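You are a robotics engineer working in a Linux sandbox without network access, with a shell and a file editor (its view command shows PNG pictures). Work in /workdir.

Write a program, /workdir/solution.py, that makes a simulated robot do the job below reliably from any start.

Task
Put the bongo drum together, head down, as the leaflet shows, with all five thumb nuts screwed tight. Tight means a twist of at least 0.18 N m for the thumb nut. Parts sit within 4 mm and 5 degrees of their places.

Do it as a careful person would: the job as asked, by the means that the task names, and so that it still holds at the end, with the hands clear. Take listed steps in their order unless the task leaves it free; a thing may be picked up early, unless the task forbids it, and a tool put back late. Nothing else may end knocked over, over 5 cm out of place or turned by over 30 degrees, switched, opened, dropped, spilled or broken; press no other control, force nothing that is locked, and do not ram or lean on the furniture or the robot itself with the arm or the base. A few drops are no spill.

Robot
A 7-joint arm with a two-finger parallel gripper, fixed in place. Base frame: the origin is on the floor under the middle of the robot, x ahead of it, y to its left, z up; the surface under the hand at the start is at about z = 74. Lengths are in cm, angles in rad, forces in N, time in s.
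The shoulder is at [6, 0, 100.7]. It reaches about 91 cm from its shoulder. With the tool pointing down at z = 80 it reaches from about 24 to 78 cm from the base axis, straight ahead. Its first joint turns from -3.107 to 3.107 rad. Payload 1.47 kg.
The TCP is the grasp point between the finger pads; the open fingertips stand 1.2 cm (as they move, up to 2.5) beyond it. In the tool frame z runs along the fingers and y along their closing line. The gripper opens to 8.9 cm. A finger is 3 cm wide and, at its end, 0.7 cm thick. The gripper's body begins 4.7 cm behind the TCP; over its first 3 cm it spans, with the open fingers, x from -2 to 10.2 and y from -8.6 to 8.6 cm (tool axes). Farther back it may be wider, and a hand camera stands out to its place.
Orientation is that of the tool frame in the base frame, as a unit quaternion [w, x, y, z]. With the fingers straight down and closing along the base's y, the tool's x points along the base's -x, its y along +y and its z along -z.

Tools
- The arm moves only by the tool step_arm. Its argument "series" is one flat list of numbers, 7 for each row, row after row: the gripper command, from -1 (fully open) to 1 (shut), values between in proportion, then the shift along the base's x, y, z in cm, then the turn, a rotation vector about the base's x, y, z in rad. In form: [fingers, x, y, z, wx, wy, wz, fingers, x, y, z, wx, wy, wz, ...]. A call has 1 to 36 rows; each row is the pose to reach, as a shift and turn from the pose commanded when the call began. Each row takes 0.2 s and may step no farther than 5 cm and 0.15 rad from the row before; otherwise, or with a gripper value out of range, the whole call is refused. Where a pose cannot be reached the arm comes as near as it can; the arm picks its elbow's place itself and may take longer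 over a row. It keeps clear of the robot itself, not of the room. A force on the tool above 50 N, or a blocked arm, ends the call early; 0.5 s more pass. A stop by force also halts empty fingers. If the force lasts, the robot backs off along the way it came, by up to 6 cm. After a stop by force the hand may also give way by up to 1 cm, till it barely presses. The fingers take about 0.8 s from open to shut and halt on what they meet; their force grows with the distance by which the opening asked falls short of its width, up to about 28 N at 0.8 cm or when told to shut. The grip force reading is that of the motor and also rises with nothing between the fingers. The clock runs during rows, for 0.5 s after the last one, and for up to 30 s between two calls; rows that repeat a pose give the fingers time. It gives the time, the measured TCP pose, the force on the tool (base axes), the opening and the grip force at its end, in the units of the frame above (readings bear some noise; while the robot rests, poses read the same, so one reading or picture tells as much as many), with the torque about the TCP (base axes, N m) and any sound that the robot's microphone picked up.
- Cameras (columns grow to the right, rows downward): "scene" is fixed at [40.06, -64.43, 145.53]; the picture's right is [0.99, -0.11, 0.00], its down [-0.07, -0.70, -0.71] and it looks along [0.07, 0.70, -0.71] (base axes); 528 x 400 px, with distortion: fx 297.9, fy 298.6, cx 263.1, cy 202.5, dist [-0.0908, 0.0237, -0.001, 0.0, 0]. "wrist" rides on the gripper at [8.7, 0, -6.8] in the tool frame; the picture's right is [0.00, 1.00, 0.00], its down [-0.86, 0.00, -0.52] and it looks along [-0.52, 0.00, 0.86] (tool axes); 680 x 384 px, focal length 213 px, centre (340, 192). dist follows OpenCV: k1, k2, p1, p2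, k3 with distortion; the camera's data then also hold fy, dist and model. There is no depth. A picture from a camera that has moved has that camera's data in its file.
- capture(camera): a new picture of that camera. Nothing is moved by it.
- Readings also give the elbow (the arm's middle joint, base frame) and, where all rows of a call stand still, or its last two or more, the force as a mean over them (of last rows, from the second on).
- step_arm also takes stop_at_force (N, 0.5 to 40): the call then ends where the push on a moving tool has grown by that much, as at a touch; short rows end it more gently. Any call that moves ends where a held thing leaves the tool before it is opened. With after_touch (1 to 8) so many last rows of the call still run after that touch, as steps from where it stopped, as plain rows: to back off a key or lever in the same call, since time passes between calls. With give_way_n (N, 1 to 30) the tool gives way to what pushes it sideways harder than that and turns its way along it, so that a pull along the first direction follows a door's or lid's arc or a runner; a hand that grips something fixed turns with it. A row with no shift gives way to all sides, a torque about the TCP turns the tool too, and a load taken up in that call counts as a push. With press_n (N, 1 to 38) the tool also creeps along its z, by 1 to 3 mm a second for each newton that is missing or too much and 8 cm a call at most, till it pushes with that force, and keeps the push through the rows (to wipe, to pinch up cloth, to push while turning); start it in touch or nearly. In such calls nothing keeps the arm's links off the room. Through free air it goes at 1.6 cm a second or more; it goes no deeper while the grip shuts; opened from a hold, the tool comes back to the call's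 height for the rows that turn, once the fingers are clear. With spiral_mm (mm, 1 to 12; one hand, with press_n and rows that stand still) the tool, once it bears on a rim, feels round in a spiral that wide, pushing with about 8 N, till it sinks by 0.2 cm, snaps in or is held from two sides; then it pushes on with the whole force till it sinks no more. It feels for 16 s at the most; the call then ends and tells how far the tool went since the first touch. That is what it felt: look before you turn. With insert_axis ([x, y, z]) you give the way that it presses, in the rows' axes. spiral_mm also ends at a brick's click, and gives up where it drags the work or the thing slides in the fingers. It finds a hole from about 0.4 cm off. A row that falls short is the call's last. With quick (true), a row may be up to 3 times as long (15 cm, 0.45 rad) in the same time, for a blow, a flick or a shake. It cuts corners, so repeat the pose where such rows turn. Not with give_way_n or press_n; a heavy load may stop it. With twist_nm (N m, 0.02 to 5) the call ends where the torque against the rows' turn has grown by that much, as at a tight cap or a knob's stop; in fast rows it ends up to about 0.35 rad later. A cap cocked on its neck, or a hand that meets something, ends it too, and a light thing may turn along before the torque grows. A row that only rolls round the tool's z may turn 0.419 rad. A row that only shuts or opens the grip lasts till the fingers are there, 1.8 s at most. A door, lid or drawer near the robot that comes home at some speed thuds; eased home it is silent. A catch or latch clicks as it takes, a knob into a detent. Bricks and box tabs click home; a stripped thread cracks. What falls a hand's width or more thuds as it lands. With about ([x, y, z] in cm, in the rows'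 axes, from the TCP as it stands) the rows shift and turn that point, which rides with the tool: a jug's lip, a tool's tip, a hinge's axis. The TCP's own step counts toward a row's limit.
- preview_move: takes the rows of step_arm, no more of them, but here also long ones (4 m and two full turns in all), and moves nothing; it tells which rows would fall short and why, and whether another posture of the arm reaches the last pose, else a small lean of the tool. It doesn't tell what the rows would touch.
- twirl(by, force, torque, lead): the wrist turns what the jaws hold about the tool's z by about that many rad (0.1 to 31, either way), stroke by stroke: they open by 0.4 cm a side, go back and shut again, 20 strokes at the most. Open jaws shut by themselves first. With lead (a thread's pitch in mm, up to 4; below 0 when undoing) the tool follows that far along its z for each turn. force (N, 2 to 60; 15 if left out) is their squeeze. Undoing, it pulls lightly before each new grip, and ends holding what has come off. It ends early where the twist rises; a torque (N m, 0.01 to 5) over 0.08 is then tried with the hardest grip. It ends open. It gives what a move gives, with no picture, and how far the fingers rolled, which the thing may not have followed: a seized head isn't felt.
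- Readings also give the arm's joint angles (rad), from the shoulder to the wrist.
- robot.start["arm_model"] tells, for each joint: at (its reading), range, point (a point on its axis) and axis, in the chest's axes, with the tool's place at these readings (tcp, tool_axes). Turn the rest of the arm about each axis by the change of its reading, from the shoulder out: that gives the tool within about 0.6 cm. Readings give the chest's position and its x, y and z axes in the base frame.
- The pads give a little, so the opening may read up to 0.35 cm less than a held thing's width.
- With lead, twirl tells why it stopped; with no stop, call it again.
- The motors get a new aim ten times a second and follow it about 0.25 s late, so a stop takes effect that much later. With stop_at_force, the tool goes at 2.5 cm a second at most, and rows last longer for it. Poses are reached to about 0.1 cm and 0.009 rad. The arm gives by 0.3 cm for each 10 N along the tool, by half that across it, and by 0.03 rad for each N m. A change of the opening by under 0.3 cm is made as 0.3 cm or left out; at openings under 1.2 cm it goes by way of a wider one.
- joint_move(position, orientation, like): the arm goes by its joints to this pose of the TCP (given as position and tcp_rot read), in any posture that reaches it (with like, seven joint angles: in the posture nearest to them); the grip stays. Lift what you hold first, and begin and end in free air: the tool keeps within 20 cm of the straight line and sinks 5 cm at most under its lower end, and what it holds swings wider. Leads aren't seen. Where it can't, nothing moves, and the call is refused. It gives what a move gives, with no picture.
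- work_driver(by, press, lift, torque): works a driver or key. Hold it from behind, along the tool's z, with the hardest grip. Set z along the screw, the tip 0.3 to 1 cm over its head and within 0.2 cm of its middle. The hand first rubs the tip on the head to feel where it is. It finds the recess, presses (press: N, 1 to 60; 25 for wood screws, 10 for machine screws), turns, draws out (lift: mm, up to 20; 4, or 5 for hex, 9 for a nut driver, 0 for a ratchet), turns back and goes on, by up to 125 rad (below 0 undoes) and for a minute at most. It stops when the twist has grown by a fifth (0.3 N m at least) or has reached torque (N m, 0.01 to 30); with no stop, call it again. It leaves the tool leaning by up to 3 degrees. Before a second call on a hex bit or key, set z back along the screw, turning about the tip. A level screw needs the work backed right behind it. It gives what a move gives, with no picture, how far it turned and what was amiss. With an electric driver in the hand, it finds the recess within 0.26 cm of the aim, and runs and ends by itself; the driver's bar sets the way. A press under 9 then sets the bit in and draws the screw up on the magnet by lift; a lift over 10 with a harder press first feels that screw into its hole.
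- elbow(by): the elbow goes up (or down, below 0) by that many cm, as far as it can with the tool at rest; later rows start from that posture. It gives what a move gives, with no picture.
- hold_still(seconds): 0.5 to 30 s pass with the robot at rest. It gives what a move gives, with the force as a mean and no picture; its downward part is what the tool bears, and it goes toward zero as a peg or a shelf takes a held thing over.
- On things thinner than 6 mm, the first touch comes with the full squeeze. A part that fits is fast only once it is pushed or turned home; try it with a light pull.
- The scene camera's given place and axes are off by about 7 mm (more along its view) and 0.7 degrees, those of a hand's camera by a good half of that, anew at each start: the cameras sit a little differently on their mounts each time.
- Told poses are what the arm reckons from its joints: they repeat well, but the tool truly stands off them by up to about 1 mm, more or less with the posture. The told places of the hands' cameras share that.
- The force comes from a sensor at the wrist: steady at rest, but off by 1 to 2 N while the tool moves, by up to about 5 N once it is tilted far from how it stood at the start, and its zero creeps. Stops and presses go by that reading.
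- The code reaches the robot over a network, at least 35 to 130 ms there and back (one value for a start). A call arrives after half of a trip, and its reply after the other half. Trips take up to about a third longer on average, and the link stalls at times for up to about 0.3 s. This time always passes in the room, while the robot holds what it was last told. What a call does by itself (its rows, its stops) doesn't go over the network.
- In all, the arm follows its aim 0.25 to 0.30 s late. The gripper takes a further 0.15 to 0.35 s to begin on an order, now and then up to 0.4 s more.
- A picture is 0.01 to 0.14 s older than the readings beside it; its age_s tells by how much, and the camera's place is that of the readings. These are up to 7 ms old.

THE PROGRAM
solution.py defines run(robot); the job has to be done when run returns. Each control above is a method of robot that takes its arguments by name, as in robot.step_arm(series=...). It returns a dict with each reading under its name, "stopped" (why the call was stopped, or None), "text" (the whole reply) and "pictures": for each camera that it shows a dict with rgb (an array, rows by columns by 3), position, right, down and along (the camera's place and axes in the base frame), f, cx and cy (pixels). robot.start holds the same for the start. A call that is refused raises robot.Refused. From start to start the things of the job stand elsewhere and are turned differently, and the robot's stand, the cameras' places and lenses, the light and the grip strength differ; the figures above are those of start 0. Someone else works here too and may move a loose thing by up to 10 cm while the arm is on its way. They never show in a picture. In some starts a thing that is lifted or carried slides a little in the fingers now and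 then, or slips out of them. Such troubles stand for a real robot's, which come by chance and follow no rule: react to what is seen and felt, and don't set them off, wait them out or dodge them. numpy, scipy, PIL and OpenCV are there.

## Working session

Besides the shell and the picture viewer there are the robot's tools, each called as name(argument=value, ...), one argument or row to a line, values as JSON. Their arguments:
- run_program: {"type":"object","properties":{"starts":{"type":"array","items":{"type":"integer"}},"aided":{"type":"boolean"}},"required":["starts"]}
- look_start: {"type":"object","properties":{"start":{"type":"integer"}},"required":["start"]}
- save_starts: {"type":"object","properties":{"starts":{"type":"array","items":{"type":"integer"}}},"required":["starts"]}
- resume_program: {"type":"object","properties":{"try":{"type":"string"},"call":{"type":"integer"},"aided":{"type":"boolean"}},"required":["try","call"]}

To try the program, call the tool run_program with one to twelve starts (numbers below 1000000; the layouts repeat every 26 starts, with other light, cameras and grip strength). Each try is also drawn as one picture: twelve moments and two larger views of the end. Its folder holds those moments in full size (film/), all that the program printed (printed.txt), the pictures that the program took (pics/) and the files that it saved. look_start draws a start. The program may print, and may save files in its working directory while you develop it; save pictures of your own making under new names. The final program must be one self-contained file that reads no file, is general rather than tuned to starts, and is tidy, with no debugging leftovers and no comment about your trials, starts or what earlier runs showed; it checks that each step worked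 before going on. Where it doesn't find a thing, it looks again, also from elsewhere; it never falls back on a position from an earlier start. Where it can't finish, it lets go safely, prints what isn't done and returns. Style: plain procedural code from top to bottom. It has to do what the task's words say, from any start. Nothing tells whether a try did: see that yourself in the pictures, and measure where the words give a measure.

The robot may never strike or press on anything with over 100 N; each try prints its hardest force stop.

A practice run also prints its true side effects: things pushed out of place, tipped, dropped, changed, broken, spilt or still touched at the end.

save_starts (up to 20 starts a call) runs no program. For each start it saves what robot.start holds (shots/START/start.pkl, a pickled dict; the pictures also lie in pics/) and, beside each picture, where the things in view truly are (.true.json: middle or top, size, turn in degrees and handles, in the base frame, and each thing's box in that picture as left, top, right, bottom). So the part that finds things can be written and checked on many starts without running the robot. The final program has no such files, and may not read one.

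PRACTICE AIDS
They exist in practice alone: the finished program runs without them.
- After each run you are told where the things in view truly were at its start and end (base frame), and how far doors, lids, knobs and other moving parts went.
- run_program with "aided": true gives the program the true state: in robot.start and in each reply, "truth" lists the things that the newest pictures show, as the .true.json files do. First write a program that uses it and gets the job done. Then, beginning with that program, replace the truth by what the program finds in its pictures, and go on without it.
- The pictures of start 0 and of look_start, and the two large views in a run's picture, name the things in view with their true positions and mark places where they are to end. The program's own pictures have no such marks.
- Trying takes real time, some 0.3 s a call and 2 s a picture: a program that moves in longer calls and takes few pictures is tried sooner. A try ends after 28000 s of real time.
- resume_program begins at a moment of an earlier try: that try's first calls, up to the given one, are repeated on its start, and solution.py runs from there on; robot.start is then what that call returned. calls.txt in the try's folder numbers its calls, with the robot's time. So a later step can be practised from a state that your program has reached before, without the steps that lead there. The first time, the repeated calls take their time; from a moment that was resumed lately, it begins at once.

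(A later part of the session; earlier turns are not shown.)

```bash
cd /workdir; cat src/70_work.py
```

```text
# ---------------------------------------------------------------- handling

def feel_down(goal, force=4.0):
    """Goes gently to a pose below, or till something is touched. Gives the height left over."""
    move(goal, pace=0.5, stop_at_force=force)
    return job.tool[2, 3] - goal[2, 3]


def close_on(part):
    """Comes down on a part and shuts the fingers on it."""
    job.doubtful = part.pose[:3, 3]
    grip, above = plan_grip(part)
    shape, (_, _, thickness, _, opening) = part.shape, GRIPS[part.shape]
    rise()
    set_fingers(opening)
    cross(above, grip)
    grip = np.linalg.inv(part.pose) @ grip
    if part.kind not in SMALL:
        confirm(part)
    travel(shifted(part.pose @ grip, z=4.0), stop_at_force=8)
    confirm(part)
    if part.shape != shape:
        return close_on(part)
    move(shifted(part.pose @ grip, z=3.0))
    if feel_down(part.pose @ grip) > 0.3:
        raise Trouble(f"the fingers met something over the {part.kind}")
    set_fingers(0)
    if not thickness - 0.4 < job.width < thickness + 0.6:
        set_fingers(opening)
        raise Trouble(f"the fingers missed the {part.kind}")
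    job.held, job.hold, part.width = part, np.linalg.inv(job.tool) @ part.pose, job.width
    job.loose = [other for other in job.loose if other is not part]
    if part.kind in SMALL:
        job.hold[1, 3] = 0


def check_hold():
    """Measures how the held part sits in the fingers. Gives the view of what lies beyond it."""
    part, view, pivot = job.held, look(), job.tool @ pose((0, 0, 2))
    part.pose, part.edges = job.tool @ job.hold, EDGES[part.shape]
    if part.kind not in SMALL:
        fit_widely(part, [view], (0.3, 0.1, 0.4, 0.05, 0.05, 0.05), pivot)
    elif abs(fit([part], [view], (0.3, 0.01, 0.03, 0.003, 0.03, 0.003), pivot, reaches=(8, 6, 4, 3, 2, 1.5))[0]) > 0.9:
        # So large a shift in the picture means that it has slid towards the fingertips.
        part.pose = job.tool @ job.hold
        fit_widely(part, [view], (0.03, 0.01, 0.4, 0.003, 0.03, 0.003), pivot, tries=40)
    job.hold = np.linalg.inv(job.tool) @ part.pose
    blank_part(view, part)
    return view


def take(part):
    close_on(part)
    move(shifted(job.tool, z=4.0), pace=1.5)
    if part.shape == part.kind:
        check_hold()


def let_go():
    part, job.held = job.held, None
    set_fingers(GRIPS[part.kind][2] + 1.2)


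def carry(tool, above):
    """Lifts the held part over the studs, and carries it to the upper of two poses."""
    go_up(CARRY - placed(job.tool, underside())[:, 2].min(), pace=3.0)
    cross(above, tool)


def set_down():
    """Puts the held part on a clear place in easy reach, within the area where the parts lay."""
    part = job.held
    places = [where for kind, where in job.places if part.kind in SMALL or kind == part.kind]
    room = [clearance(footprint(part.kind, where), everything()) for where in places]
    costs = [0.2 * abs(range_of(where[:3, 3]) - 48) + 8 * max(bearing_of(where[:3, 3]) - 1.5, 0)
             + 0.03 * np.linalg.norm((where - job.tool)[:3, 3]) - min(gap, 7) for where, gap in zip(places, room)]
    plans = (plan_putting(places[index], everything(), 4.0, footprint(part.kind, places[index]), room=0.7)
             for index in np.argsort(costs)[:100] if room[index] > 0.15)
    plan = next(filter(None, plans), None)
    if plan is None:
        raise Trouble(f"there's no clear place for the {part.kind}")
    where = plan[0] @ job.hold
    carry(*plan)
    if part.kind not in SMALL:
        check_hold()
    travel(tool_for(shifted(where, z=4.0)), stop_at_force=5)
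    early = feel_down(tool_for(shifted(where, z=-0.6)), 3.0) > (1.3 if part.kind in SMALL else 2.0)
    # An early touch at two places in a row means that the part hangs lower than reckoned.
    part.balked = early and not part.balked
    if part.balked:
        job.places = [place for place in job.places if apart(place[1], where) > 3.5]
        raise Trouble(f"something lies where the {part.kind} was to be put down")
    part.pose = shifted(where, *(job.tool @ job.hold - where)[:2, 3])
    job.loose.append(part)
    let_go()
    rise()


def roll_over(part):
    """Puts the held part down rolled towards its proper stance, by up to a quarter turn, and looks at it."""
    lean = np.arcsin(job.tool[2, 0])
    rolls = np.clip(LEAN_RANGE - lean, -1.62, 1.62)
    lean += rolls[int(job.hold[1, 1] > 0)] if part.shape == "standing nut" else max(rolls, key=abs)
    middle = placed(job.hold, (0, 0, SOLIDS[part.shape][0][4] / 2))
    upright = np.linalg.inv(hand_down((0, 0, 0), 0, lean))
    corners = [(x, 0, fingertip(job.width)) for x in (-1.5, 1.5)]
    height = np.max((middle - np.vstack([corners, placed(job.hold, EDGES[part.shape][:, :3])])) @ upright[:3, 2])
    job.hold = shifted(upright, *(middle - height * upright[:3, 2]))
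    set_down()
    job.loose.pop()
    renew_loose(views_round(part.pose[:3, 3], 4))


def fetch(kind):
    """Takes a loose part. A small one has to lie the right way up, and sit squarely in the upright hand."""
    part = next_loose(kind)
    for _ in range(9):
        take(part)
        if part.shape != kind:
            roll_over(part)
            part = next_loose(kind)
        elif kind in SMALL and (job.hold[2, 2] > -np.cos(0.07) or abs(job.hold[0, 3]) > 0.3):
            set_down()
        else:
            return part
    raise Trouble(f"the {kind} can't be taken upright")


def pull_hoop_near():
    """Slides the hoop by its nearest lug, as far as the upright hand needs to reach every stud."""
    lugs = placed(job.hoop.pose, [(*lug, 0) for lug in LUGS])
    if max(map(range_of, lugs)) < STUD_REACH:
        return
    inward = bearing_of(job.hoop.pose[:3, 3]) + np.pi
    pulls = [distance * heading(inward + angle)
             for distance in np.arange(0.5, 25, 0.25) for angle in np.arange(-0.6, 0.61, 0.15)]
    pulls = [pull for pull in pulls if max(map(range_of, lugs + pull)) < STUD_REACH - 0.4]
    pull = min(pulls, key=lambda pull: np.linalg.norm(pull)
               + 3 / (clearance(footprint("hoop", shifted(job.hoop.pose, *pull)), job.loose) + 0.3))
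    close_on(job.hoop)
    before = job.tool
    move(shifted(before, *pull), pace=0.4, stop_at_force=20)
    move_drum(shifted(job.hoop.pose, *(job.tool - before)[:2, 3]))
    let_go()
    measure_drum()


def height_over(seat):
    """How far the held part is above a seat."""
    return (job.tool @ job.hold - job.hoop.pose @ seat)[2, 3]


def line_up(seat, height, play=0.02):
    """Looks at the held part and the drum, then brings the part to a height straight over its seat."""
    view = check_hold()
    fit_drum([view], play, tries=30 if job.held.kind in SMALL else 1)
    score, count = agreement(job.hoop.edges, job.hoop.pose, [view])
    if score < 0.3 and count > 30:
        raise Trouble("the drum isn't where it was")
    move(tool_for(shifted(job.hoop.pose @ seat, z=height)))


def lower_onto(seat, leeway):
    """Lowers the held part to within `leeway` of its seat. Where it lands too high, aims anew, then feels round."""
    for miss in range(4):
        feel_down(tool_for(shifted(job.hoop.pose @ seat, z=-0.35)), 3.0 + miss)
        if height_over(seat) > leeway and miss > 0:
            run_rows([np.zeros(6)] * 2, press_n=8, spiral_mm=2 + miss, insert_axis=[0, 0, -1])
            feel_down(shifted(job.tool, z=-height_over(seat) - 0.35), 5.0)
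        if height_over(seat) < leeway:
            return
        move(shifted(job.tool, z=0.6))
        line_up(seat, height_over(seat), play=0.2)
    raise Trouble(f"the {job.held.kind} doesn't go onto its seat")


def bring(kind, lug=None):
    """Fetches a part and lines it up over its seat, just over the tips of the studs."""
    part = fetch(kind)
    part.lug, part.seat = lug, seat_of(kind, lug)
    plan = plan_putting(job.hoop.pose @ part.seat, [new_part("lugs", job.hoop.pose)], STUD_TIP + 1.0 - SEAT[kind])
    if plan is None:
        raise Trouble(f"there's no way to bring the {kind} to its seat")
    part.seat = np.linalg.inv(job.hoop.pose) @ plan[0] @ job.hold
    carry(*plan)
    line_up(part.seat, STUD_TIP + 0.9 - SEAT[kind])
    if kind not in ("head", "shell"):
        line_up(part.seat, STUD_TIP + 0.4 - SEAT[kind])
    return part


def add_to_drum(part):
    job.fitted.append(part)
    move_drum(job.hoop.pose)


def screw_tight(nut):
    """Turns the nut between the fingers till the twist has risen to TIGHT; in the second round, till it stays."""
    for _ in range(4):
        reply = note(job.robot.twirl(by=31, force=15, torque=TIGHT, lead=THREAD_LEAD))
        if job.width < GRIPS["nut"][2] + 0.3:
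            raise Trouble("the nut isn't between the fingers")
        if "torque" in (reply["stopped"] or "") and (nut.rounds == 0 or reply["fingers rolled"] < 1.2):
            nut.seat, nut.rounds = seat_of("nut", nut.lug), nut.rounds + 1
            set_fingers(GRIPS["nut"][4])
            return
    raise Trouble("the nut doesn't get tight")


# ---------------------------------------------------------------- the steps

def fit_big_part(kind):
    pull_hoop_near()
    part = bring(kind)
    if kind != "ring":
        if feel_down(tool_for(shifted(job.hoop.pose @ part.seat, z=3.0))) > 0.5:
            raise Trouble(f"the {kind} met something on its way down")
        line_up(part.seat, 2.4)
    # The finger inside the ring may land on the shell's rim; the ring then slides the rest of the way.
    lower_onto(part.seat, 1.15 if kind == "ring" else 0.3)
    let_go()
    add_to_drum(part)
    go_up(max(OVER - job.tool[2, 3], 4.0), pace=2.0)


def fit_spacer(lug):
    part = bring("spacer", lug)
    lower_onto(part.seat, 0.3)
    let_go()
    add_to_drum(part)


def fit_nut(lug):
    part = bring("nut", lug)
    part.seat = shifted(part.seat, z=THREAD_TOP - SEAT["nut"])
    lower_onto(part.seat, 0.4)
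    job.held = None
    add_to_drum(part)
    screw_tight(part)


def tighten(lug):
    """Takes hold of a nut that is on its stud, and screws it tight."""
    nut = on_stud(lug)[-1]
    spot = nut.pose[:3, 3] + (0, 0, 0.35 + fingertip(GRIPS["nut"][2]))
    grip = rolled(spot, 0)
    rise()
    set_fingers(GRIPS["nut"][4])
    cross(shifted(grip, z=3.2), grip)
    if fit_drum([look()], 0.2, tries=30) < SURE["hoop"]:
        raise Trouble("the drum isn't where it was")
    grip[:2, 3] = nut.pose[:2, 3]
    move(shifted(grip, z=2.0))
    if feel_down(grip) > 0.3:
        raise Trouble("the fingers met something over the nut")
    screw_tight(nut)


def steps_left():
    """The leaflet's steps that aren't done yet, in their order: name, function, arguments."""
    steps = [] if job.hoop else [("finding the parts", survey)]
    steps += [(f"fitting the {kind}", fit_big_part, kind) for kind in ("head", "shell", "ring") if still_wanted(kind)]
    steps += [(f"fitting spacer {lug + 1}", fit_spacer, lug) for lug in range(5) if not on_stud(lug)]
    rounds = {part.lug: part.rounds for part in job.fitted if part.kind == "nut"}
    steps += [(f"fitting nut {lug + 1}", tighten if lug in rounds else fit_nut, lug)
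              for lug in CROSSWISE if not rounds.get(lug)]
    return steps + [(f"checking nut {lug + 1}", tighten, lug) for lug in CROSSWISE if rounds.get(lug, 0) < 2]


def recover():
    """After a mishap: frees the hand, and takes stock of the drum and the loose parts anew."""
    if job.held:
        set_down()
    if job.hoop:
        set_fingers(max(job.width, 2.0))
        views, close = views_round(job.doubtful, 4), inspect()
        renew_loose(views + close)
        part, job.dropped = job.dropped, None
        if part and part.seat is not None and sum(
                other.kind == part.kind for other in job.loose) < still_wanted(part.kind):
            review(part, close)


def withdraw():
    """Puts down what is held, if need be right where it is, and takes the hand away."""
    with suppress(Trouble, job.robot.Refused):
        if job.held:
            set_down()
    with suppress(Trouble, job.robot.Refused):
        if job.held:
            feel_down(shifted(job.tool, z=BENCH - job.tool[2, 3]))
            let_go()
    with suppress(Trouble, job.robot.Refused):
        set_fingers(max(job.width, 2.0))
        rise(CRUISE)


def begin(robot):
    job.robot, job.grip, job.elbow_out, job.fitted, job.loose = robot, -1.0, False, [], []
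    job.hoop = job.held = job.dropped = None
    note(robot.start)


def run(robot):
    begin(robot)
    mishaps, in_a_row = 0, 0
    while mishaps < 25 and in_a_row < 7:
        try:
            if in_a_row:
                recover()
            if not steps_left():
                break
            _, step, *arguments = steps_left()[0]
            step(*arguments)
            inspect()
            in_a_row = 0
        except (Trouble, robot.Refused) as trouble:
            print("Trouble:", trouble)
            mishaps, in_a_row = mishaps + 1, in_a_row + 1
    withdraw()
    if steps_left():
        print("Not done:", ", ".join(step[0] for step in steps_left()))
    else:
        print("The drum is together, and its nuts are tight.")
```

run_program(
  starts=[27,32,36,26,28,29,30,34,35,39,50,71],
  aided=true,
)

```text
start 27: the program crashed; ended at 0 s after 0 calls; force stops 0; side effects: none; picture: runs/022_start27/film.png
truly, at the start (base frame, cm): drum hoop middle [32.8, 34.9, 82.4], turned -138.0 degrees; drum head middle [12.3, 50.4, 74.9], turned -38.0 degrees; drum shell middle [29.2, 74.7, 80.2], turned 179.0 degrees; bottom ring middle [63.2, 22.2, 74.9], turned -44.0 degrees; lug spacer middle [45.6, 5.8, 74.4], turned -161.0 degrees; lug spacer middle [43.1, 2.2, 74.4], turned 157.0 degrees; lug spacer middle [50.9, 1.2, 74.4], turned -179.0 degrees; lug spacer middle [53.5, 11.0, 74.4], turned 146.0 degrees; lug spacer middle [63.7, -3.3, 74.4], turned -6.0 degrees; thumb nut middle [43.6, 13.3, 74.7], turned 123.0 degrees; thumb nut middle [60.9, -12.4, 74.7], turned -140.0 degrees; thumb nut middle [51.9, 41.8, 74.7], turned 6.0 degrees; thumb nut middle [68.4, 2.0, 74.7], turned 52.0 degrees; thumb nut middle [59.2,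 3.3, 74.7], turned 15.0 degrees; leaflet middle [61.4, 57.6, 87.3], turned -41.0 degrees
truly, at the end (base frame, cm): drum hoop middle [32.8, 34.9, 82.4], turned -138.0 degrees; drum head middle [12.3, 50.4, 74.9], turned -38.0 degrees; drum shell middle [29.2, 74.7, 80.2], turned 179.0 degrees; bottom ring middle [63.2, 22.2, 74.9], turned -44.0 degrees; lug spacer middle [45.6, 5.8, 74.4], turned -161.0 degrees; lug spacer middle [43.1, 2.2, 74.4], turned 157.0 degrees; lug spacer middle [50.9, 1.2, 74.4], turned -179.0 degrees; lug spacer middle [53.5, 11.0, 74.4], turned 146.0 degrees; lug spacer middle [63.7, -3.3, 74.4], turned -6.0 degrees; thumb nut middle [43.6, 13.3, 74.7], turned 123.0 degrees; thumb nut middle [60.9, -12.4, 74.7], turned -140.0 degrees; thumb nut middle [51.9, 41.8, 74.7], turned 6.0 degrees; thumb nut middle [68.4, 2.0, 74.7], turned 52.0 degrees; thumb nut middle [59.2, 3.3, 74.7], turned 15.0 degrees; leaflet middle [61.4, 57.6, 87.3], turned -41.0 degrees
          ~~~~~^^^^^^^^^^^^^^^^^^^^^^^
  File "solution.py", line 1467, in print
    def print(*a,**k): _p(*a)
                       ~~^^^^
  File "solution.py", line 1405, in _p
    def _p(*a): print(*a,file=_f,flush=True)
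                ~~~~~^^^^^^^^^^^^^^^^^^^^^^^
  File "solution.py", line 1467, in print
    def print(*a,**k): _p(*a)
                       ~~^^^^
  File "solution.py", line 1405, in _p
    def _p(*a): print(*a,file=_f,flush=True)
                ~~~~~^^^^^^^^^^^^^^^^^^^^^^^
  File "solution.py", line 1467, in print
    def print(*a,**k): _p(*a)
                       ~~^^^^
  File "solution.py", line 1405, in _p
    def _p(*a): print(*a,file=_f,flush=True)
                ~~~~~^^^^^^^^^^^^^^^^^^^^^^^
  File "solution.py", line 1467, in print
    def print(*a,**k): _p(*a)
                       ~~^^^^
  File "solution.py", line 1405, in _p
    def _p(*a): print(*a,file=_f,flush=True)
                ~~~~~^^^^^^^^^^^^^^^^^^^^^^^
  File "solution.py", line 1467, in print
    def print(*a,**k): _p(*a)
                       ~~^^^^
  File "solution.py", line 1405, in _p
    def _p(*a): print(*a,file=_f,flush=True)
                ~~~~~^^^^^^^^^^^^^^^^^^^^^^^
  File "solution.py", line 1467, in print
    def print(*a,**k): _p(*a)
                       ~~^^^^
  File "solution.py", line 1405, in _p
    def _p(*a): print(*a,file=_f,flush=True)
                ~~~~~^^^^^^^^^^^^^^^^^^^^^^^
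  File "solution.py", line 1467, in print
    def print(*a,**k): _p(*a)
                       ~~^^^^
  File "solution.py", line 1405, in _p
    def _p(*a): print(*a,file=_f,flush=True)
                ~~~~~^^^^^^^^^^^^^^^^^^^^^^^
  File "solution.py", line 1467, in print
    def print(*a,**k): _p(*a)
                       ~~^^^^
  File "solution.py", line 1405, in _p
    def _p(*a): print(*a,file=_f,flush=True)
                ~~~~~^^^^^^^^^^^^^^^^^^^^^^^
  File "solution.py", line 1467, in print
    def print(*a,**k): _p(*a)
                       ~~^^^^
  File "solution.py", line 1405, in _p
    def _p(*a): print(*a,file=_f,flush=True)
                ~~~~~^^^^^^^^^^^^^^^^^^^^^^^
  File "solution.py", line 1467, in print
    def print(*a,**k): _p(*a)
                       ~~^^^^
  File "solution.py", line 1405, in _p
    def _p(*a): print(*a,file=_f,flush=True)
                ~~~~~^^^^^^^^^^^^^^^^^^^^^^^
  File "solution.py", line 1467, in print
    def print(*a,**k): _p(*a)
                       ~~^^^^
RecursionError: maximum recursion depth exceeded

start 32: the program crashed; ended at 0 s after 0 calls; force stops 0; side effects: none; picture: runs/022_start32/film.png
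truly, at the start (base frame, cm): drum hoop middle [46.4, -4.4, 82.4], turned -31.0 degrees; drum head middle [29.7, 25.2, 74.9], turned -160.0 degrees; drum shell middle [61.6, 24.7, 80.2], turned -109.0 degrees; bottom ring middle [48.8, -35.0, 74.9], turned 88.0 degrees; lug spacer middle [23.7, -16.0, 74.4], turned -80.0 degrees; lug spacer middle [25.5, -3.0, 74.4], turned -46.0 degrees; lug spacer middle [33.5, -39.8, 74.4], turned -24.0 degrees; lug spacer middle [23.8, -45.5, 74.4], turned 175.0 degrees; lug spacer middle [34.0, -33.5, 74.4], turned 73.0 degrees; thumb nut middle [28.9, -43.1, 74.7], turned 3.0 degrees; thumb nut middle [32.4, -26.4, 74.7], turned -142.0 degrees; thumb nut middle [35.8, -51.0, 74.7], turned 91.0 degrees; thumb nut middle [29.8, -60.8, 74.7], turned 131.0 degrees; thumb nut middle [29.2, -36.2, 74.7], turned 176.0 degrees; plain castor middle [34.5, -69.6, 78.2], turned -90.0 degrees; braked castor middle [43.5, -70.1, 78.2], turned -90.0 degrees
truly, at the end (base frame, cm): drum hoop middle [46.4, -4.4, 82.4], turned -31.0 degrees; drum head middle [29.7, 25.2, 74.9], turned -160.0 degrees; drum shell middle [61.6, 24.7, 80.2], turned -109.0 degrees; bottom ring middle [48.8, -35.0, 74.9], turned 88.0 degrees; lug spacer middle [23.7, -16.0, 74.4], turned -80.0 degrees; lug spacer middle [25.5, -3.0, 74.4], turned -46.0 degrees; lug spacer middle [33.5, -39.8, 74.4], turned -24.0 degrees; lug spacer middle [23.8, -45.5, 74.4], turned 175.0 degrees; lug spacer middle [34.0, -33.5, 74.4], turned 73.0 degrees; thumb nut middle [28.9, -43.1, 74.7], turned 3.0 degrees; thumb nut middle [32.4, -26.4, 74.7], turned -142.0 degrees; thumb nut middle [35.8, -51.0, 74.7], turned 91.0 degrees; thumb nut middle [29.8, -60.8, 74.7],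 turned 131.0 degrees; thumb nut middle [29.2, -36.2, 74.7], turned 176.0 degrees; plain castor middle [34.5, -69.6, 78.2], turned -90.0 degrees; braked castor middle [43.5, -70.1, 78.2], turned -90.0 degrees
          ~~~~~^^^^^^^^^^^^^^^^^^^^^^^
  File "solution.py", line 1467, in print
    def print(*a,**k): _p(*a)
                       ~~^^^^
  File "solution.py", line 1405, in _p
    def _p(*a): print(*a,file=_f,flush=True)
                ~~~~~^^^^^^^^^^^^^^^^^^^^^^^
  File "solution.py", line 1467, in print
    def print(*a,**k): _p(*a)
                       ~~^^^^
  File "solution.py", line 1405, in _p
    def _p(*a): print(*a,file=_f,flush=True)
                ~~~~~^^^^^^^^^^^^^^^^^^^^^^^
  File "solution.py", line 1467, in print
    def print(*a,**k): _p(*a)
                       ~~^^^^
  File "solution.py", line 1405, in _p
    def _p(*a): print(*a,file=_f,flush=True)
                ~~~~~^^^^^^^^^^^^^^^^^^^^^^^
  File "solution.py", line 1467, in print
    def print(*a,**k): _p(*a)
                       ~~^^^^
  File "solution.py", line 1405, in _p
    def _p(*a): print(*a,file=_f,flush=True)
                ~~~~~^^^^^^^^^^^^^^^^^^^^^^^
  File "solution.py", line 1467, in print
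    def print(*a,**k): _p(*a)
                       ~~^^^^
  File "solution.py", line 1405, in _p
    def _p(*a): print(*a,file=_f,flush=True)
                ~~~~~^^^^^^^^^^^^^^^^^^^^^^^
  File "solution.py", line 1467, in print
    def print(*a,**k): _p(*a)
                       ~~^^^^
  File "solution.py", line 1405, in _p
    def _p(*a): print(*a,file=_f,flush=True)
                ~~~~~^^^^^^^^^^^^^^^^^^^^^^^
  File "solution.py", line 1467, in print
    def print(*a,**k): _p(*a)
                       ~~^^^^
  File "solution.py", line 1405, in _p
    def _p(*a): print(*a,file=_f,flush=True)
                ~~~~~^^^^^^^^^^^^^^^^^^^^^^^
  File "solution.py", line 1467, in print
    def print(*a,**k): _p(*a)
                       ~~^^^^
  File "solution.py", line 1405, in _p
    def _p(*a): print(*a,file=_f,flush=True)
                ~~~~~^^^^^^^^^^^^^^^^^^^^^^^
  File "solution.py", line 1467, in print
    def print(*a,**k): _p(*a)
                       ~~^^^^
  File "solution.py", line 1405, in _p
    def _p(*a): print(*a,file=_f,flush=True)
                ~~~~~^^^^^^^^^^^^^^^^^^^^^^^
  File "solution.py", line 1467, in print
    def print(*a,**k): _p(*a)
                       ~~^^^^
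  File "solution.py", line 1405, in _p
    def _p(*a): print(*a,file=_f,flush=True)
                ~~~~~^^^^^^^^^^^^^^^^^^^^^^^
  File "solution.py", line 1467, in print
    def print(*a,**k): _p(*a)
                       ~~^^^^
RecursionError: maximum recursion depth exceeded

start 36: the program crashed; ended at 0 s after 0 calls; force stops 0; side effects: none; picture: runs/022_start36/film.png
truly, at the start (base frame, cm): drum hoop middle [17.7, 50.4, 82.4], turned -178.0 degrees; drum head middle [-8.2, 35.1, 74.9], turned 110.0 degrees; drum shell middle [-6.1, 56.6, 80.2], turned 4.0 degrees; bottom ring middle [44.5, 53.5, 74.9], turned 0.0 degrees; lug spacer middle [60.2, 42.1, 74.4], turned -44.0 degrees; lug spacer middle [27.1, 34.0, 74.4], turned 166.0 degrees; lug spacer middle [49.3, 35.1, 74.4], turned -135.0 degrees; lug spacer middle [37.1, 39.1, 74.4], turned -172.0 degrees; lug spacer middle [59.0, 29.9, 74.4], turned 147.0 degrees; thumb nut middle [13.2, 30.1, 74.7], turned 173.0 degrees; thumb nut middle [68.1, 41.5, 74.7], turned -54.0 degrees; thumb nut middle [44.0, 32.7, 74.7], turned -146.0 degrees; thumb nut middle [50.3, 29.4, 74.7], turned -24.0 degrees; thumb nut middle [63.1, 55.3, 74.7], turned -110.0 degrees
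truly, at the end (base frame, cm): drum hoop middle [17.7, 50.4, 82.4], turned -178.0 degrees; drum head middle [-8.2, 35.1, 74.9], turned 110.0 degrees; drum shell middle [-6.1, 56.6, 80.2], turned 4.0 degrees; bottom ring middle [44.5, 53.5, 74.9], turned 0.0 degrees; lug spacer middle [60.2, 42.1, 74.4], turned -44.0 degrees; lug spacer middle [27.1, 34.0, 74.4], turned 166.0 degrees; lug spacer middle [49.3, 35.1, 74.4], turned -135.0 degrees; lug spacer middle [37.1, 39.1, 74.4], turned -172.0 degrees; lug spacer middle [59.0, 29.9, 74.4], turned 147.0 degrees; thumb nut middle [13.2, 30.1, 74.7], turned 173.0 degrees; thumb nut middle [68.1, 41.5, 74.7], turned -54.0 degrees; thumb nut middle [44.0, 32.7, 74.7], turned -146.0 degrees; thumb nut middle [50.3, 29.4, 74.7], turned -24.0 degrees; thumb nut middle [63.1, 55.3, 74.7], turned -110.0 degrees
          ~~~~~^^^^^^^^^^^^^^^^^^^^^^^
  File "solution.py", line 1467, in print
    def print(*a,**k): _p(*a)
                       ~~^^^^
  File "solution.py", line 1405, in _p
    def _p(*a): print(*a,file=_f,flush=True)
                ~~~~~^^^^^^^^^^^^^^^^^^^^^^^
  File "solution.py", line 1467, in print
    def print(*a,**k): _p(*a)
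                       ~~^^^^
  File "solution.py", line 1405, in _p
    def _p(*a): print(*a,file=_f,flush=True)
                ~~~~~^^^^^^^^^^^^^^^^^^^^^^^
  File "solution.py", line 1467, in print
    def print(*a,**k): _p(*a)
                       ~~^^^^
  File "solution.py", line 1405, in _p
    def _p(*a): print(*a,file=_f,flush=True)
                ~~~~~^^^^^^^^^^^^^^^^^^^^^^^
  File "solution.py", line 1467, in print
    def print(*a,**k): _p(*a)
                       ~~^^^^
  File "solution.py", line 1405, in _p
    def _p(*a): print(*a,file=_f,flush=True)
                ~~~~~^^^^^^^^^^^^^^^^^^^^^^^
  File "solution.py", line 1467, in print
    def print(*a,**k): _p(*a)
                       ~~^^^^
  File "solution.py", line 1405, in _p
    def _p(*a): print(*a,file=_f,flush=True)
                ~~~~~^^^^^^^^^^^^^^^^^^^^^^^
  File "solution.py", line 1467, in print
    def print(*a,**k): _p(*a)
                       ~~^^^^
  File "solution.py", line 1405, in _p
    def _p(*a): print(*a,file=_f,flush=True)
                ~~~~~^^^^^^^^^^^^^^^^^^^^^^^
  File "solution.py", line 1467, in print
    def print(*a,**k): _p(*a)
                       ~~^^^^
  File "solution.py", line 1405, in _p
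    def _p(*a): print(*a,file=_f,flush=True)
                ~~~~~^^^^^^^^^^^^^^^^^^^^^^^
  File "solution.py", line 1467, in print
    def print(*a,**k): _p(*a)
                       ~~^^^^
  File "solution.py", line 1405, in _p
    def _p(*a): print(*a,file=_f,flush=True)
                ~~~~~^^^^^^^^^^^^^^^^^^^^^^^
  File "solution.py", line 1467, in print
    def print(*a,**k): _p(*a)
                       ~~^^^^
  File "solution.py", line 1405, in _p
    def _p(*a): print(*a,file=_f,flush=True)
                ~~~~~^^^^^^^^^^^^^^^^^^^^^^^
  File "solution.py", line 1467, in print
    def print(*a,**k): _p(*a)
                       ~~^^^^
  File "solution.py", line 1405, in _p
    def _p(*a): print(*a,file=_f,flush=True)
                ~~~~~^^^^^^^^^^^^^^^^^^^^^^^
  File "solution.py", line 1467, in print
    def print(*a,**k): _p(*a)
                       ~~^^^^
RecursionError: maximum recursion depth exceeded

start 26: the program crashed; ended at 0 s after 0 calls; force stops 0; side effects: none; picture: runs/022_start26/film.png
truly, at the start (base frame, cm): drum hoop middle [46.5, 30.3, 82.4], turned 48.0 degrees; drum head middle [18.1, 39.5, 74.9], turned -50.0 degrees; drum shell middle [32.4, 53.4, 80.2], turned -39.0 degrees; bottom ring middle [66.9, 15.9, 74.9], turned -46.0 degrees; lug spacer middle [40.5, 8.1, 74.4], turned 71.0 degrees; lug spacer middle [28.8, 25.6, 74.4], turned 65.0 degrees; lug spacer middle [31.3, 35.5, 74.4], turned 121.0 degrees; lug spacer middle [54.4, -4.0, 74.4], turned -122.0 degrees; thumb nut middle [26.0, 30.2, 74.7], turned -136.0 degrees; thumb nut middle [62.6, -7.3, 74.7], turned 9.0 degrees; thumb nut middle [54.9, 4.3, 74.7], turned -176.0 degrees; thumb nut middle [37.5, 13.3, 74.7], turned 92.0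 degrees; thumb nut middle [47.3, 3.7, 74.7], turned -59.0 degrees; plain castor middle [80.6, -17.7, 78.2], turned -45.0 degrees; braked castor middle [87.4, -11.7, 78.2], turned -45.0 degrees
truly, at the end (base frame, cm): drum hoop middle [46.5, 30.3, 82.4], turned 48.0 degrees; drum head middle [18.1, 39.5, 74.9], turned -50.0 degrees; drum shell middle [32.4, 53.4, 80.2], turned -39.0 degrees; bottom ring middle [66.9, 15.9, 74.9], turned -46.0 degrees; lug spacer middle [40.5, 8.1, 74.4], turned 71.0 degrees; lug spacer middle [28.8, 25.6, 74.4], turned 65.0 degrees; lug spacer middle [31.3, 35.5, 74.4], turned 121.0 degrees; lug spacer middle [54.4, -4.0, 74.4], turned -122.0 degrees; thumb nut middle [26.0, 30.2, 74.7], turned -136.0 degrees; thumb nut middle [62.6, -7.3, 74.7], turned 9.0 degrees; thumb nut middle [54.9, 4.3, 74.7], turned -176.0 degrees; thumb nut middle [37.5, 13.3, 74.7], turned 92.0 degrees; thumb nut middle [47.3, 3.7, 74.7], turned -59.0 degrees; plain castor middle [80.6, -17.7, 78.2], turned -45.0 degrees; braked castor middle [87.4, -11.7, 78.2], turned -45.0 degrees
          ~~~~~^^^^^^^^^^^^^^^^^^^^^^^
  File "solution.py", line 1467, in print
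    def print(*a,**k): _p(*a)
                       ~~^^^^
  File "solution.py", line 1405, in _p
    def _p(*a): print(*a,file=_f,flush=True)
                ~~~~~^^^^^^^^^^^^^^^^^^^^^^^
  File "solution.py", line 1467, in print
    def print(*a,**k): _p(*a)
                       ~~^^^^
  File "solution.py", line 1405, in _p
    def _p(*a): print(*a,file=_f,flush=True)
                ~~~~~^^^^^^^^^^^^^^^^^^^^^^^
  File "solution.py", line 1467, in print
    def print(*a,**k): _p(*a)
                       ~~^^^^
  File "solution.py", line 1405, in _p
    def _p(*a): print(*a,file=_f,flush=True)
                ~~~~~^^^^^^^^^^^^^^^^^^^^^^^
  File "solution.py", line 1467, in print
    def print(*a,**k): _p(*a)
                       ~~^^^^
  File "solution.py", line 1405, in _p
    def _p(*a): print(*a,file=_f,flush=True)
                ~~~~~^^^^^^^^^^^^^^^^^^^^^^^
  File "solution.py", line 1467, in print
    def print(*a,**k): _p(*a)
                       ~~^^^^
  File "solution.py", line 1405, in _p
    def _p(*a): print(*a,file=_f,flush=True)
                ~~~~~^^^^^^^^^^^^^^^^^^^^^^^
  File "solution.py", line 1467, in print
    def print(*a,**k): _p(*a)
                       ~~^^^^
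  File "solution.py", line 1405, in _p
    def _p(*a): print(*a,file=_f,flush=True)
                ~~~~~^^^^^^^^^^^^^^^^^^^^^^^
  File "solution.py", line 1467, in print
    def print(*a,**k): _p(*a)
                       ~~^^^^
  File "solution.py", line 1405, in _p
    def _p(*a): print(*a,file=_f,flush=True)
                ~~~~~^^^^^^^^^^^^^^^^^^^^^^^
  File "solution.py", line 1467, in print
    def print(*a,**k): _p(*a)
                       ~~^^^^
  File "solution.py", line 1405, in _p
    def _p(*a): print(*a,file=_f,flush=True)
                ~~~~~^^^^^^^^^^^^^^^^^^^^^^^
  File "solution.py", line 1467, in print
    def print(*a,**k): _p(*a)
                       ~~^^^^
  File "solution.py", line 1405, in _p
    def _p(*a): print(*a,file=_f,flush=True)
                ~~~~~^^^^^^^^^^^^^^^^^^^^^^^
  File "solution.py", line 1467, in print
    def print(*a,**k): _p(*a)
                       ~~^^^^
  File "solution.py", line 1405, in _p
    def _p(*a): print(*a,file=_f,flush=True)
                ~~~~~^^^^^^^^^^^^^^^^^^^^^^^
  File "solution.py", line 1467, in print
    def print(*a,**k): _p(*a)
                       ~~^^^^
RecursionError: maximum recursion depth exceeded

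start 28: the program crashed; ended at 0 s after 0 calls; force stops 0; side effects: none; picture: runs/022_start28/film.png
truly, at the start (base frame, cm): drum hoop middle [23.0, 56.1, 82.4], turned 8.0 degrees; drum head middle [-4.2, 42.3, 74.9], turned 89.0 degrees; drum shell middle [-9.8, 68.8, 80.2], turned 10.0 degrees; bottom ring middle [52.4, 59.9, 74.9], turned 178.0 degrees; lug spacer middle [48.3, 41.1, 74.4], turned 69.0 degrees; lug spacer middle [24.2, 39.4, 74.4], turned 72.0 degrees; lug spacer middle [63.8, 33.2, 74.4], turned -107.0 degrees; lug spacer middle [30.3, 35.2, 74.4], turned -90.0 degrees; lug spacer middle [55.0, 41.3, 74.4], turned -8.0 degrees; thumb nut middle [31.7, 41.0, 74.7], turned 91.0 degrees; thumb nut middle [42.3, 45.0, 74.7], turned 165.0 degrees; thumb nut middle [60.3, 41.1, 74.7], turned 54.0 degrees; thumb nut middle [36.5, 36.2, 74.7], turned 150.0 degrees; thumb nut middle [43.7, 34.5, 74.7], turned 0.0 degrees
truly, at the end (base frame, cm): drum hoop middle [23.0, 56.1, 82.4], turned 8.0 degrees; drum head middle [-4.2, 42.3, 74.9], turned 89.0 degrees; drum shell middle [-9.8, 68.8, 80.2], turned 10.0 degrees; bottom ring middle [52.4, 59.9, 74.9], turned 178.0 degrees; lug spacer middle [48.3, 41.1, 74.4], turned 69.0 degrees; lug spacer middle [24.2, 39.4, 74.4], turned 72.0 degrees; lug spacer middle [63.8, 33.2, 74.4], turned -107.0 degrees; lug spacer middle [30.3, 35.2, 74.4], turned -90.0 degrees; lug spacer middle [55.0, 41.3, 74.4], turned -8.0 degrees; thumb nut middle [31.7, 41.0, 74.7], turned 91.0 degrees; thumb nut middle [42.3, 45.0, 74.7], turned 165.0 degrees; thumb nut middle [60.3, 41.1, 74.7], turned 54.0 degrees; thumb nut middle [36.5, 36.2, 74.7], turned 150.0 degrees; thumb nut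 middle [43.7, 34.5, 74.7], turned 0.0 degrees
          ~~~~~^^^^^^^^^^^^^^^^^^^^^^^
  File "solution.py", line 1467, in print
    def print(*a,**k): _p(*a)
                       ~~^^^^
  File "solution.py", line 1405, in _p
    def _p(*a): print(*a,file=_f,flush=True)
                ~~~~~^^^^^^^^^^^^^^^^^^^^^^^
  File "solution.py", line 1467, in print
    def print(*a,**k): _p(*a)
                       ~~^^^^
  File "solution.py", line 1405, in _p
    def _p(*a): print(*a,file=_f,flush=True)
                ~~~~~^^^^^^^^^^^^^^^^^^^^^^^
  File "solution.py", line 1467, in print
    def print(*a,**k): _p(*a)
                       ~~^^^^
  File "solution.py", line 1405, in _p
    def _p(*a): print(*a,file=_f,flush=True)
                ~~~~~^^^^^^^^^^^^^^^^^^^^^^^
  File "solution.py", line 1467, in print
    def print(*a,**k): _p(*a)
                       ~~^^^^
  File "solution.py", line 1405, in _p
    def _p(*a): print(*a,file=_f,flush=True)
                ~~~~~^^^^^^^^^^^^^^^^^^^^^^^
  File "solution.py", line 1467, in print
    def print(*a,**k): _p(*a)
                       ~~^^^^
  File "solution.py", line 1405, in _p
    def _p(*a): print(*a,file=_f,flush=True)
                ~~~~~^^^^^^^^^^^^^^^^^^^^^^^
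  File "solution.py", line 1467, in print
    def print(*a,**k): _p(*a)
                       ~~^^^^
  File "solution.py", line 1405, in _p
    def _p(*a): print(*a,file=_f,flush=True)
                ~~~~~^^^^^^^^^^^^^^^^^^^^^^^
  File "solution.py", line 1467, in print
    def print(*a,**k): _p(*a)
                       ~~^^^^
  File "solution.py", line 1405, in _p
    def _p(*a): print(*a,file=_f,flush=True)
                ~~~~~^^^^^^^^^^^^^^^^^^^^^^^
  File "solution.py", line 1467, in print
    def print(*a,**k): _p(*a)
                       ~~^^^^
  File "solution.py", line 1405, in _p
    def _p(*a): print(*a,file=_f,flush=True)
                ~~~~~^^^^^^^^^^^^^^^^^^^^^^^
  File "solution.py", line 1467, in print
    def print(*a,**k): _p(*a)
                       ~~^^^^
  File "solution.py", line 1405, in _p
    def _p(*a): print(*a,file=_f,flush=True)
                ~~~~~^^^^^^^^^^^^^^^^^^^^^^^
  File "solution.py", line 1467, in print
    def print(*a,**k): _p(*a)
                       ~~^^^^
  File "solution.py", line 1405, in _p
    def _p(*a): print(*a,file=_f,flush=True)
                ~~~~~^^^^^^^^^^^^^^^^^^^^^^^
  File "solution.py", line 1467, in print
    def print(*a,**k): _p(*a)
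                       ~~^^^^
RecursionError: maximum recursion depth exceeded

start 29: the program crashed; ended at 0 s after 0 calls; force stops 0; side effects: none; picture: runs/022_start29/film.png
truly, at the start (base frame, cm): drum hoop middle [13.5, 51.6, 82.4], turned 1.0 degrees; drum head middle [-12.8, 40.4, 74.9], turned 20.0 degrees; drum shell middle [-18.4, 64.9, 80.2], turned -90.0 degrees; bottom ring middle [40.0, 47.2, 74.9], turned -1.0 degrees; lug spacer middle [44.1, 27.7, 74.4], turned -16.0 degrees; lug spacer middle [20.6, 29.0, 74.4], turned 83.0 degrees; lug spacer middle [39.1, 28.9, 74.4], turned -40.0 degrees; lug spacer middle [2.9, 31.3, 74.4], turned -136.0 degrees; lug spacer middle [58.5, 38.2, 74.4], turned -6.0 degrees; thumb nut middle [30.0, 24.1, 74.7], turned -78.0 degrees; thumb nut middle [29.2, 32.0, 74.7], turned -90.0 degrees; thumb nut middle [48.9, 61.8, 74.7], turned 94.0 degrees; thumb nut middle [8.6, 31.3, 74.7], turned -127.0 degrees; thumb nut middle [56.4, 50.9, 74.7], turned -137.0 degrees; leaflet middle [14.6, 76.6, 87.3], turned -7.0 degrees
truly, at the end (base frame, cm): drum hoop middle [13.5, 51.6, 82.4], turned 1.0 degrees; drum head middle [-12.8, 40.4, 74.9], turned 20.0 degrees; drum shell middle [-18.4, 64.9, 80.2], turned -90.0 degrees; bottom ring middle [40.0, 47.2, 74.9], turned -1.0 degrees; lug spacer middle [44.1, 27.7, 74.4], turned -16.0 degrees; lug spacer middle [20.6, 29.0, 74.4], turned 83.0 degrees; lug spacer middle [39.1, 28.9, 74.4], turned -40.0 degrees; lug spacer middle [2.9, 31.3, 74.4], turned -136.0 degrees; lug spacer middle [58.5, 38.2, 74.4], turned -6.0 degrees; thumb nut middle [30.0, 24.1, 74.7], turned -78.0 degrees; thumb nut middle [29.2, 32.0, 74.7], turned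 -90.0 degrees; thumb nut middle [48.9, 61.8, 74.7], turned 94.0 degrees; thumb nut middle [8.6, 31.3, 74.7], turned -127.0 degrees; thumb nut middle [56.4, 50.9, 74.7], turned -137.0 degrees; leaflet middle [14.6, 76.6, 87.3], turned -7.0 degrees
          ~~~~~^^^^^^^^^^^^^^^^^^^^^^^
  File "solution.py", line 1467, in print
    def print(*a,**k): _p(*a)
                       ~~^^^^
  File "solution.py", line 1405, in _p
    def _p(*a): print(*a,file=_f,flush=True)
                ~~~~~^^^^^^^^^^^^^^^^^^^^^^^
  File "solution.py", line 1467, in print
    def print(*a,**k): _p(*a)
                       ~~^^^^
  File "solution.py", line 1405, in _p
    def _p(*a): print(*a,file=_f,flush=True)
                ~~~~~^^^^^^^^^^^^^^^^^^^^^^^
  File "solution.py", line 1467, in print
    def print(*a,**k): _p(*a)
                       ~~^^^^
  File "solution.py", line 1405, in _p
    def _p(*a): print(*a,file=_f,flush=True)
                ~~~~~^^^^^^^^^^^^^^^^^^^^^^^
  File "solution.py", line 1467, in print
    def print(*a,**k): _p(*a)
                       ~~^^^^
  File "solution.py", line 1405, in _p
    def _p(*a): print(*a,file=_f,flush=True)
                ~~~~~^^^^^^^^^^^^^^^^^^^^^^^
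  File "solution.py", line 1467, in print
    def print(*a,**k): _p(*a)
                       ~~^^^^
  File "solution.py", line 1405, in _p
    def _p(*a): print(*a,file=_f,flush=True)
                ~~~~~^^^^^^^^^^^^^^^^^^^^^^^
  File "solution.py", line 1467, in print
    def print(*a,**k): _p(*a)
                       ~~^^^^
  File "solution.py", line 1405, in _p
    def _p(*a): print(*a,file=_f,flush=True)
                ~~~~~^^^^^^^^^^^^^^^^^^^^^^^
  File "solution.py", line 1467, in print
    def print(*a,**k): _p(*a)
                       ~~^^^^
  File "solution.py", line 1405, in _p
    def _p(*a): print(*a,file=_f,flush=True)
                ~~~~~^^^^^^^^^^^^^^^^^^^^^^^
  File "solution.py", line 1467, in print
    def print(*a,**k): _p(*a)
                       ~~^^^^
  File "solution.py", line 1405, in _p
    def _p(*a): print(*a,file=_f,flush=True)
                ~~~~~^^^^^^^^^^^^^^^^^^^^^^^
  File "solution.py", line 1467, in print
    def print(*a,**k): _p(*a)
                       ~~^^^^
  File "solution.py", line 1405, in _p
    def _p(*a): print(*a,file=_f,flush=True)
                ~~~~~^^^^^^^^^^^^^^^^^^^^^^^
  File "solution.py", line 1467, in print
    def print(*a,**k): _p(*a)
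                       ~~^^^^
  File "solution.py", line 1405, in _p
    def _p(*a): print(*a,file=_f,flush=True)
                ~~~~~^^^^^^^^^^^^^^^^^^^^^^^
  File "solution.py", line 1467, in print
    def print(*a,**k): _p(*a)
                       ~~^^^^
RecursionError: maximum recursion depth exceeded

start 30: the program crashed; ended at 0 s after 0 calls; force stops 0; side effects: none; picture: runs/022_start30/film.png
truly, at the start (base frame, cm): drum hoop middle [48.8, -11.3, 82.4], turned 94.0 degrees; drum head middle [28.7, 15.1, 74.9], turned -143.0 degrees; drum shell middle [52.9, 19.5, 80.2], turned -88.0 degrees; bottom ring middle [48.5, -35.5, 74.9], turned -90.0 degrees; lug spacer middle [31.8, -17.2, 74.4], turned 18.0 degrees; lug spacer middle [23.0, -1.8, 74.4], turned -86.0 degrees; lug spacer middle [30.6, -57.6, 74.4], turned 168.0 degrees; lug spacer middle [23.0, -28.4, 74.4], turned 12.0 degrees; lug spacer middle [33.0, -38.3, 74.4], turned -134.0 degrees; thumb nut middle [23.4, -22.9, 74.7], turned 97.0 degrees; thumb nut middle [34.2, -4.9, 74.7], turned -172.0 degrees; thumb nut middle [34.1, -30.2, 74.7], turned 145.0 degrees; thumb nut middle [30.1, -43.6, 74.7], turned -130.0 degrees; thumb nut middle [24.9, -9.3, 74.7], turned -97.0 degrees
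truly, at the end (base frame, cm): drum hoop middle [48.8, -11.3, 82.4], turned 94.0 degrees; drum head middle [28.7, 15.1, 74.9], turned -143.0 degrees; drum shell middle [52.9, 19.5, 80.2], turned -88.0 degrees; bottom ring middle [48.5, -35.5, 74.9], turned -90.0 degrees; lug spacer middle [31.8, -17.2, 74.4], turned 18.0 degrees; lug spacer middle [23.0, -1.8, 74.4], turned -86.0 degrees; lug spacer middle [30.6, -57.6, 74.4], turned 168.0 degrees; lug spacer middle [23.0, -28.4, 74.4], turned 12.0 degrees; lug spacer middle [33.0, -38.3, 74.4], turned -134.0 degrees; thumb nut middle [23.4, -22.9, 74.7], turned 97.0 degrees; thumb nut middle [34.2, -4.9, 74.7], turned -172.0 degrees; thumb nut middle [34.1, -30.2, 74.7], turned 145.0 degrees; thumb nut middle [30.1, -43.6, 74.7], turned -130.0 degrees; thumb nut middle [24.9, -9.3, 74.7], turned -97.0 degrees
          ~~~~~^^^^^^^^^^^^^^^^^^^^^^^
  File "solution.py", line 1467, in print
    def print(*a,**k): _p(*a)
                       ~~^^^^
  File "solution.py", line 1405, in _p
    def _p(*a): print(*a,file=_f,flush=True)
                ~~~~~^^^^^^^^^^^^^^^^^^^^^^^
  File "solution.py", line 1467, in print
    def print(*a,**k): _p(*a)
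                       ~~^^^^
  File "solution.py", line 1405, in _p
    def _p(*a): print(*a,file=_f,flush=True)
                ~~~~~^^^^^^^^^^^^^^^^^^^^^^^
  File "solution.py", line 1467, in print
    def print(*a,**k): _p(*a)
                       ~~^^^^
  File "solution.py", line 1405, in _p
    def _p(*a): print(*a,file=_f,flush=True)
                ~~~~~^^^^^^^^^^^^^^^^^^^^^^^
  File "solution.py", line 1467, in print
    def print(*a,**k): _p(*a)
                       ~~^^^^
  File "solution.py", line 1405, in _p
    def _p(*a): print(*a,file=_f,flush=True)
                ~~~~~^^^^^^^^^^^^^^^^^^^^^^^
  File "solution.py", line 1467, in print
    def print(*a,**k): _p(*a)
                       ~~^^^^
  File "solution.py", line 1405, in _p
    def _p(*a): print(*a,file=_f,flush=True)
                ~~~~~^^^^^^^^^^^^^^^^^^^^^^^
  File "solution.py", line 1467, in print
    def print(*a,**k): _p(*a)
                       ~~^^^^
  File "solution.py", line 1405, in _p
    def _p(*a): print(*a,file=_f,flush=True)
                ~~~~~^^^^^^^^^^^^^^^^^^^^^^^
  File "solution.py", line 1467, in print
    def print(*a,**k): _p(*a)
                       ~~^^^^
  File "solution.py", line 1405, in _p
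    def _p(*a): print(*a,file=_f,flush=True)
                ~~~~~^^^^^^^^^^^^^^^^^^^^^^^
  File "solution.py", line 1467, in print
    def print(*a,**k): _p(*a)
                       ~~^^^^
  File "solution.py", line 1405, in _p
    def _p(*a): print(*a,file=_f,flush=True)
                ~~~~~^^^^^^^^^^^^^^^^^^^^^^^
  File "solution.py", line 1467, in print
    def print(*a,**k): _p(*a)
                       ~~^^^^
  File "solution.py", line 1405, in _p
    def _p(*a): print(*a,file=_f,flush=True)
                ~~~~~^^^^^^^^^^^^^^^^^^^^^^^
  File "solution.py", line 1467, in print
    def print(*a,**k): _p(*a)
                       ~~^^^^
  File "solution.py", line 1405, in _p
    def _p(*a): print(*a,file=_f,flush=True)
                ~~~~~^^^^^^^^^^^^^^^^^^^^^^^
  File "solution.py", line 1467, in print
    def print(*a,**k): _p(*a)
                       ~~^^^^
RecursionError: maximum recursion depth exceeded

start 34: the program crashed; ended at 0 s after 0 calls; force stops 0; side effects: none; picture: runs/022_start34/film.png
truly, at the start (base frame, cm): drum hoop middle [11.0, 62.0, 82.4], turned -102.0 degrees; drum head middle [-19.5, 47.2, 74.9], turned -5.0 degrees; drum shell middle [-18.7, 68.3, 80.2], turned -85.0 degrees; bottom ring middle [41.7, 62.5, 74.9], turned -91.0 degrees; lug spacer middle [-5.6, 39.5, 74.4], turned -140.0 degrees; lug spacer middle [26.3, 53.6, 74.4], turned 108.0 degrees; lug spacer middle [39.1, 41.1, 74.4], turned -112.0 degrees; lug spacer middle [50.0, 36.1, 74.4], turned -104.0 degrees; lug spacer middle [51.9, 46.6, 74.4], turned 50.0 degrees; thumb nut middle [22.1, 44.5, 74.7], turned -149.0 degrees; thumb nut middle [60.2, 55.6, 74.7], turned 34.0 degrees; thumb nut middle [34.1, 40.4, 74.7], turned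 107.0 degrees; thumb nut middle [42.4, 48.1, 74.7], turned -89.0 degrees; thumb nut middle [7.6, 41.3, 74.7], turned -75.0 degrees
truly, at the end (base frame, cm): drum hoop middle [11.0, 62.0, 82.4], turned -102.0 degrees; drum head middle [-19.5, 47.2, 74.9], turned -5.0 degrees; drum shell middle [-18.7, 68.3, 80.2], turned -85.0 degrees; bottom ring middle [41.7, 62.5, 74.9], turned -91.0 degrees; lug spacer middle [-5.6, 39.5, 74.4], turned -140.0 degrees; lug spacer middle [26.3, 53.6, 74.4], turned 108.0 degrees; lug spacer middle [39.1, 41.1, 74.4], turned -112.0 degrees; lug spacer middle [50.0, 36.1, 74.4], turned -104.0 degrees; lug spacer middle [51.9, 46.6, 74.4], turned 50.0 degrees; thumb nut middle [22.1, 44.5, 74.7], turned -149.0 degrees; thumb nut middle [60.2, 55.6, 74.7], turned 34.0 degrees; thumb nut middle [34.1, 40.4, 74.7], turned 107.0 degrees; thumb nut middle [42.4, 48.1, 74.7], turned -89.0 degrees; thumb nut middle [7.6, 41.3, 74.7], turned -75.0 degrees
          ~~~~~^^^^^^^^^^^^^^^^^^^^^^^
  File "solution.py", line 1467, in print
    def print(*a,**k): _p(*a)
                       ~~^^^^
  File "solution.py", line 1405, in _p
    def _p(*a): print(*a,file=_f,flush=True)
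                ~~~~~^^^^^^^^^^^^^^^^^^^^^^^
  File "solution.py", line 1467, in print
    def print(*a,**k): _p(*a)
                       ~~^^^^
  File "solution.py", line 1405, in _p
    def _p(*a): print(*a,file=_f,flush=True)
                ~~~~~^^^^^^^^^^^^^^^^^^^^^^^
  File "solution.py", line 1467, in print
    def print(*a,**k): _p(*a)
                       ~~^^^^
  File "solution.py", line 1405, in _p
    def _p(*a): print(*a,file=_f,flush=True)
                ~~~~~^^^^^^^^^^^^^^^^^^^^^^^
  File "solution.py", line 1467, in print
    def print(*a,**k): _p(*a)
                       ~~^^^^
  File "solution.py", line 1405, in _p
    def _p(*a): print(*a,file=_f,flush=True)
                ~~~~~^^^^^^^^^^^^^^^^^^^^^^^
  File "solution.py", line 1467, in print
    def print(*a,**k): _p(*a)
                       ~~^^^^
  File "solution.py", line 1405, in _p
    def _p(*a): print(*a,file=_f,flush=True)
                ~~~~~^^^^^^^^^^^^^^^^^^^^^^^
  File "solution.py", line 1467, in print
    def print(*a,**k): _p(*a)
                       ~~^^^^
  File "solution.py", line 1405, in _p
    def _p(*a): print(*a,file=_f,flush=True)
                ~~~~~^^^^^^^^^^^^^^^^^^^^^^^
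  File "solution.py", line 1467, in print
    def print(*a,**k): _p(*a)
                       ~~^^^^
  File "solution.py", line 1405, in _p
    def _p(*a): print(*a,file=_f,flush=True)
                ~~~~~^^^^^^^^^^^^^^^^^^^^^^^
  File "solution.py", line 1467, in print
    def print(*a,**k): _p(*a)
                       ~~^^^^
  File "solution.py", line 1405, in _p
    def _p(*a): print(*a,file=_f,flush=True)
                ~~~~~^^^^^^^^^^^^^^^^^^^^^^^
  File "solution.py", line 1467, in print
    def print(*a,**k): _p(*a)
                       ~~^^^^
  File "solution.py", line 1405, in _p
    def _p(*a): print(*a,file=_f,flush=True)
                ~~~~~^^^^^^^^^^^^^^^^^^^^^^^
  File "solution.py", line 1467, in print
    def print(*a,**k): _p(*a)
                       ~~^^^^
  File "solution.py", line 1405, in _p
    def _p(*a): print(*a,file=_f,flush=True)
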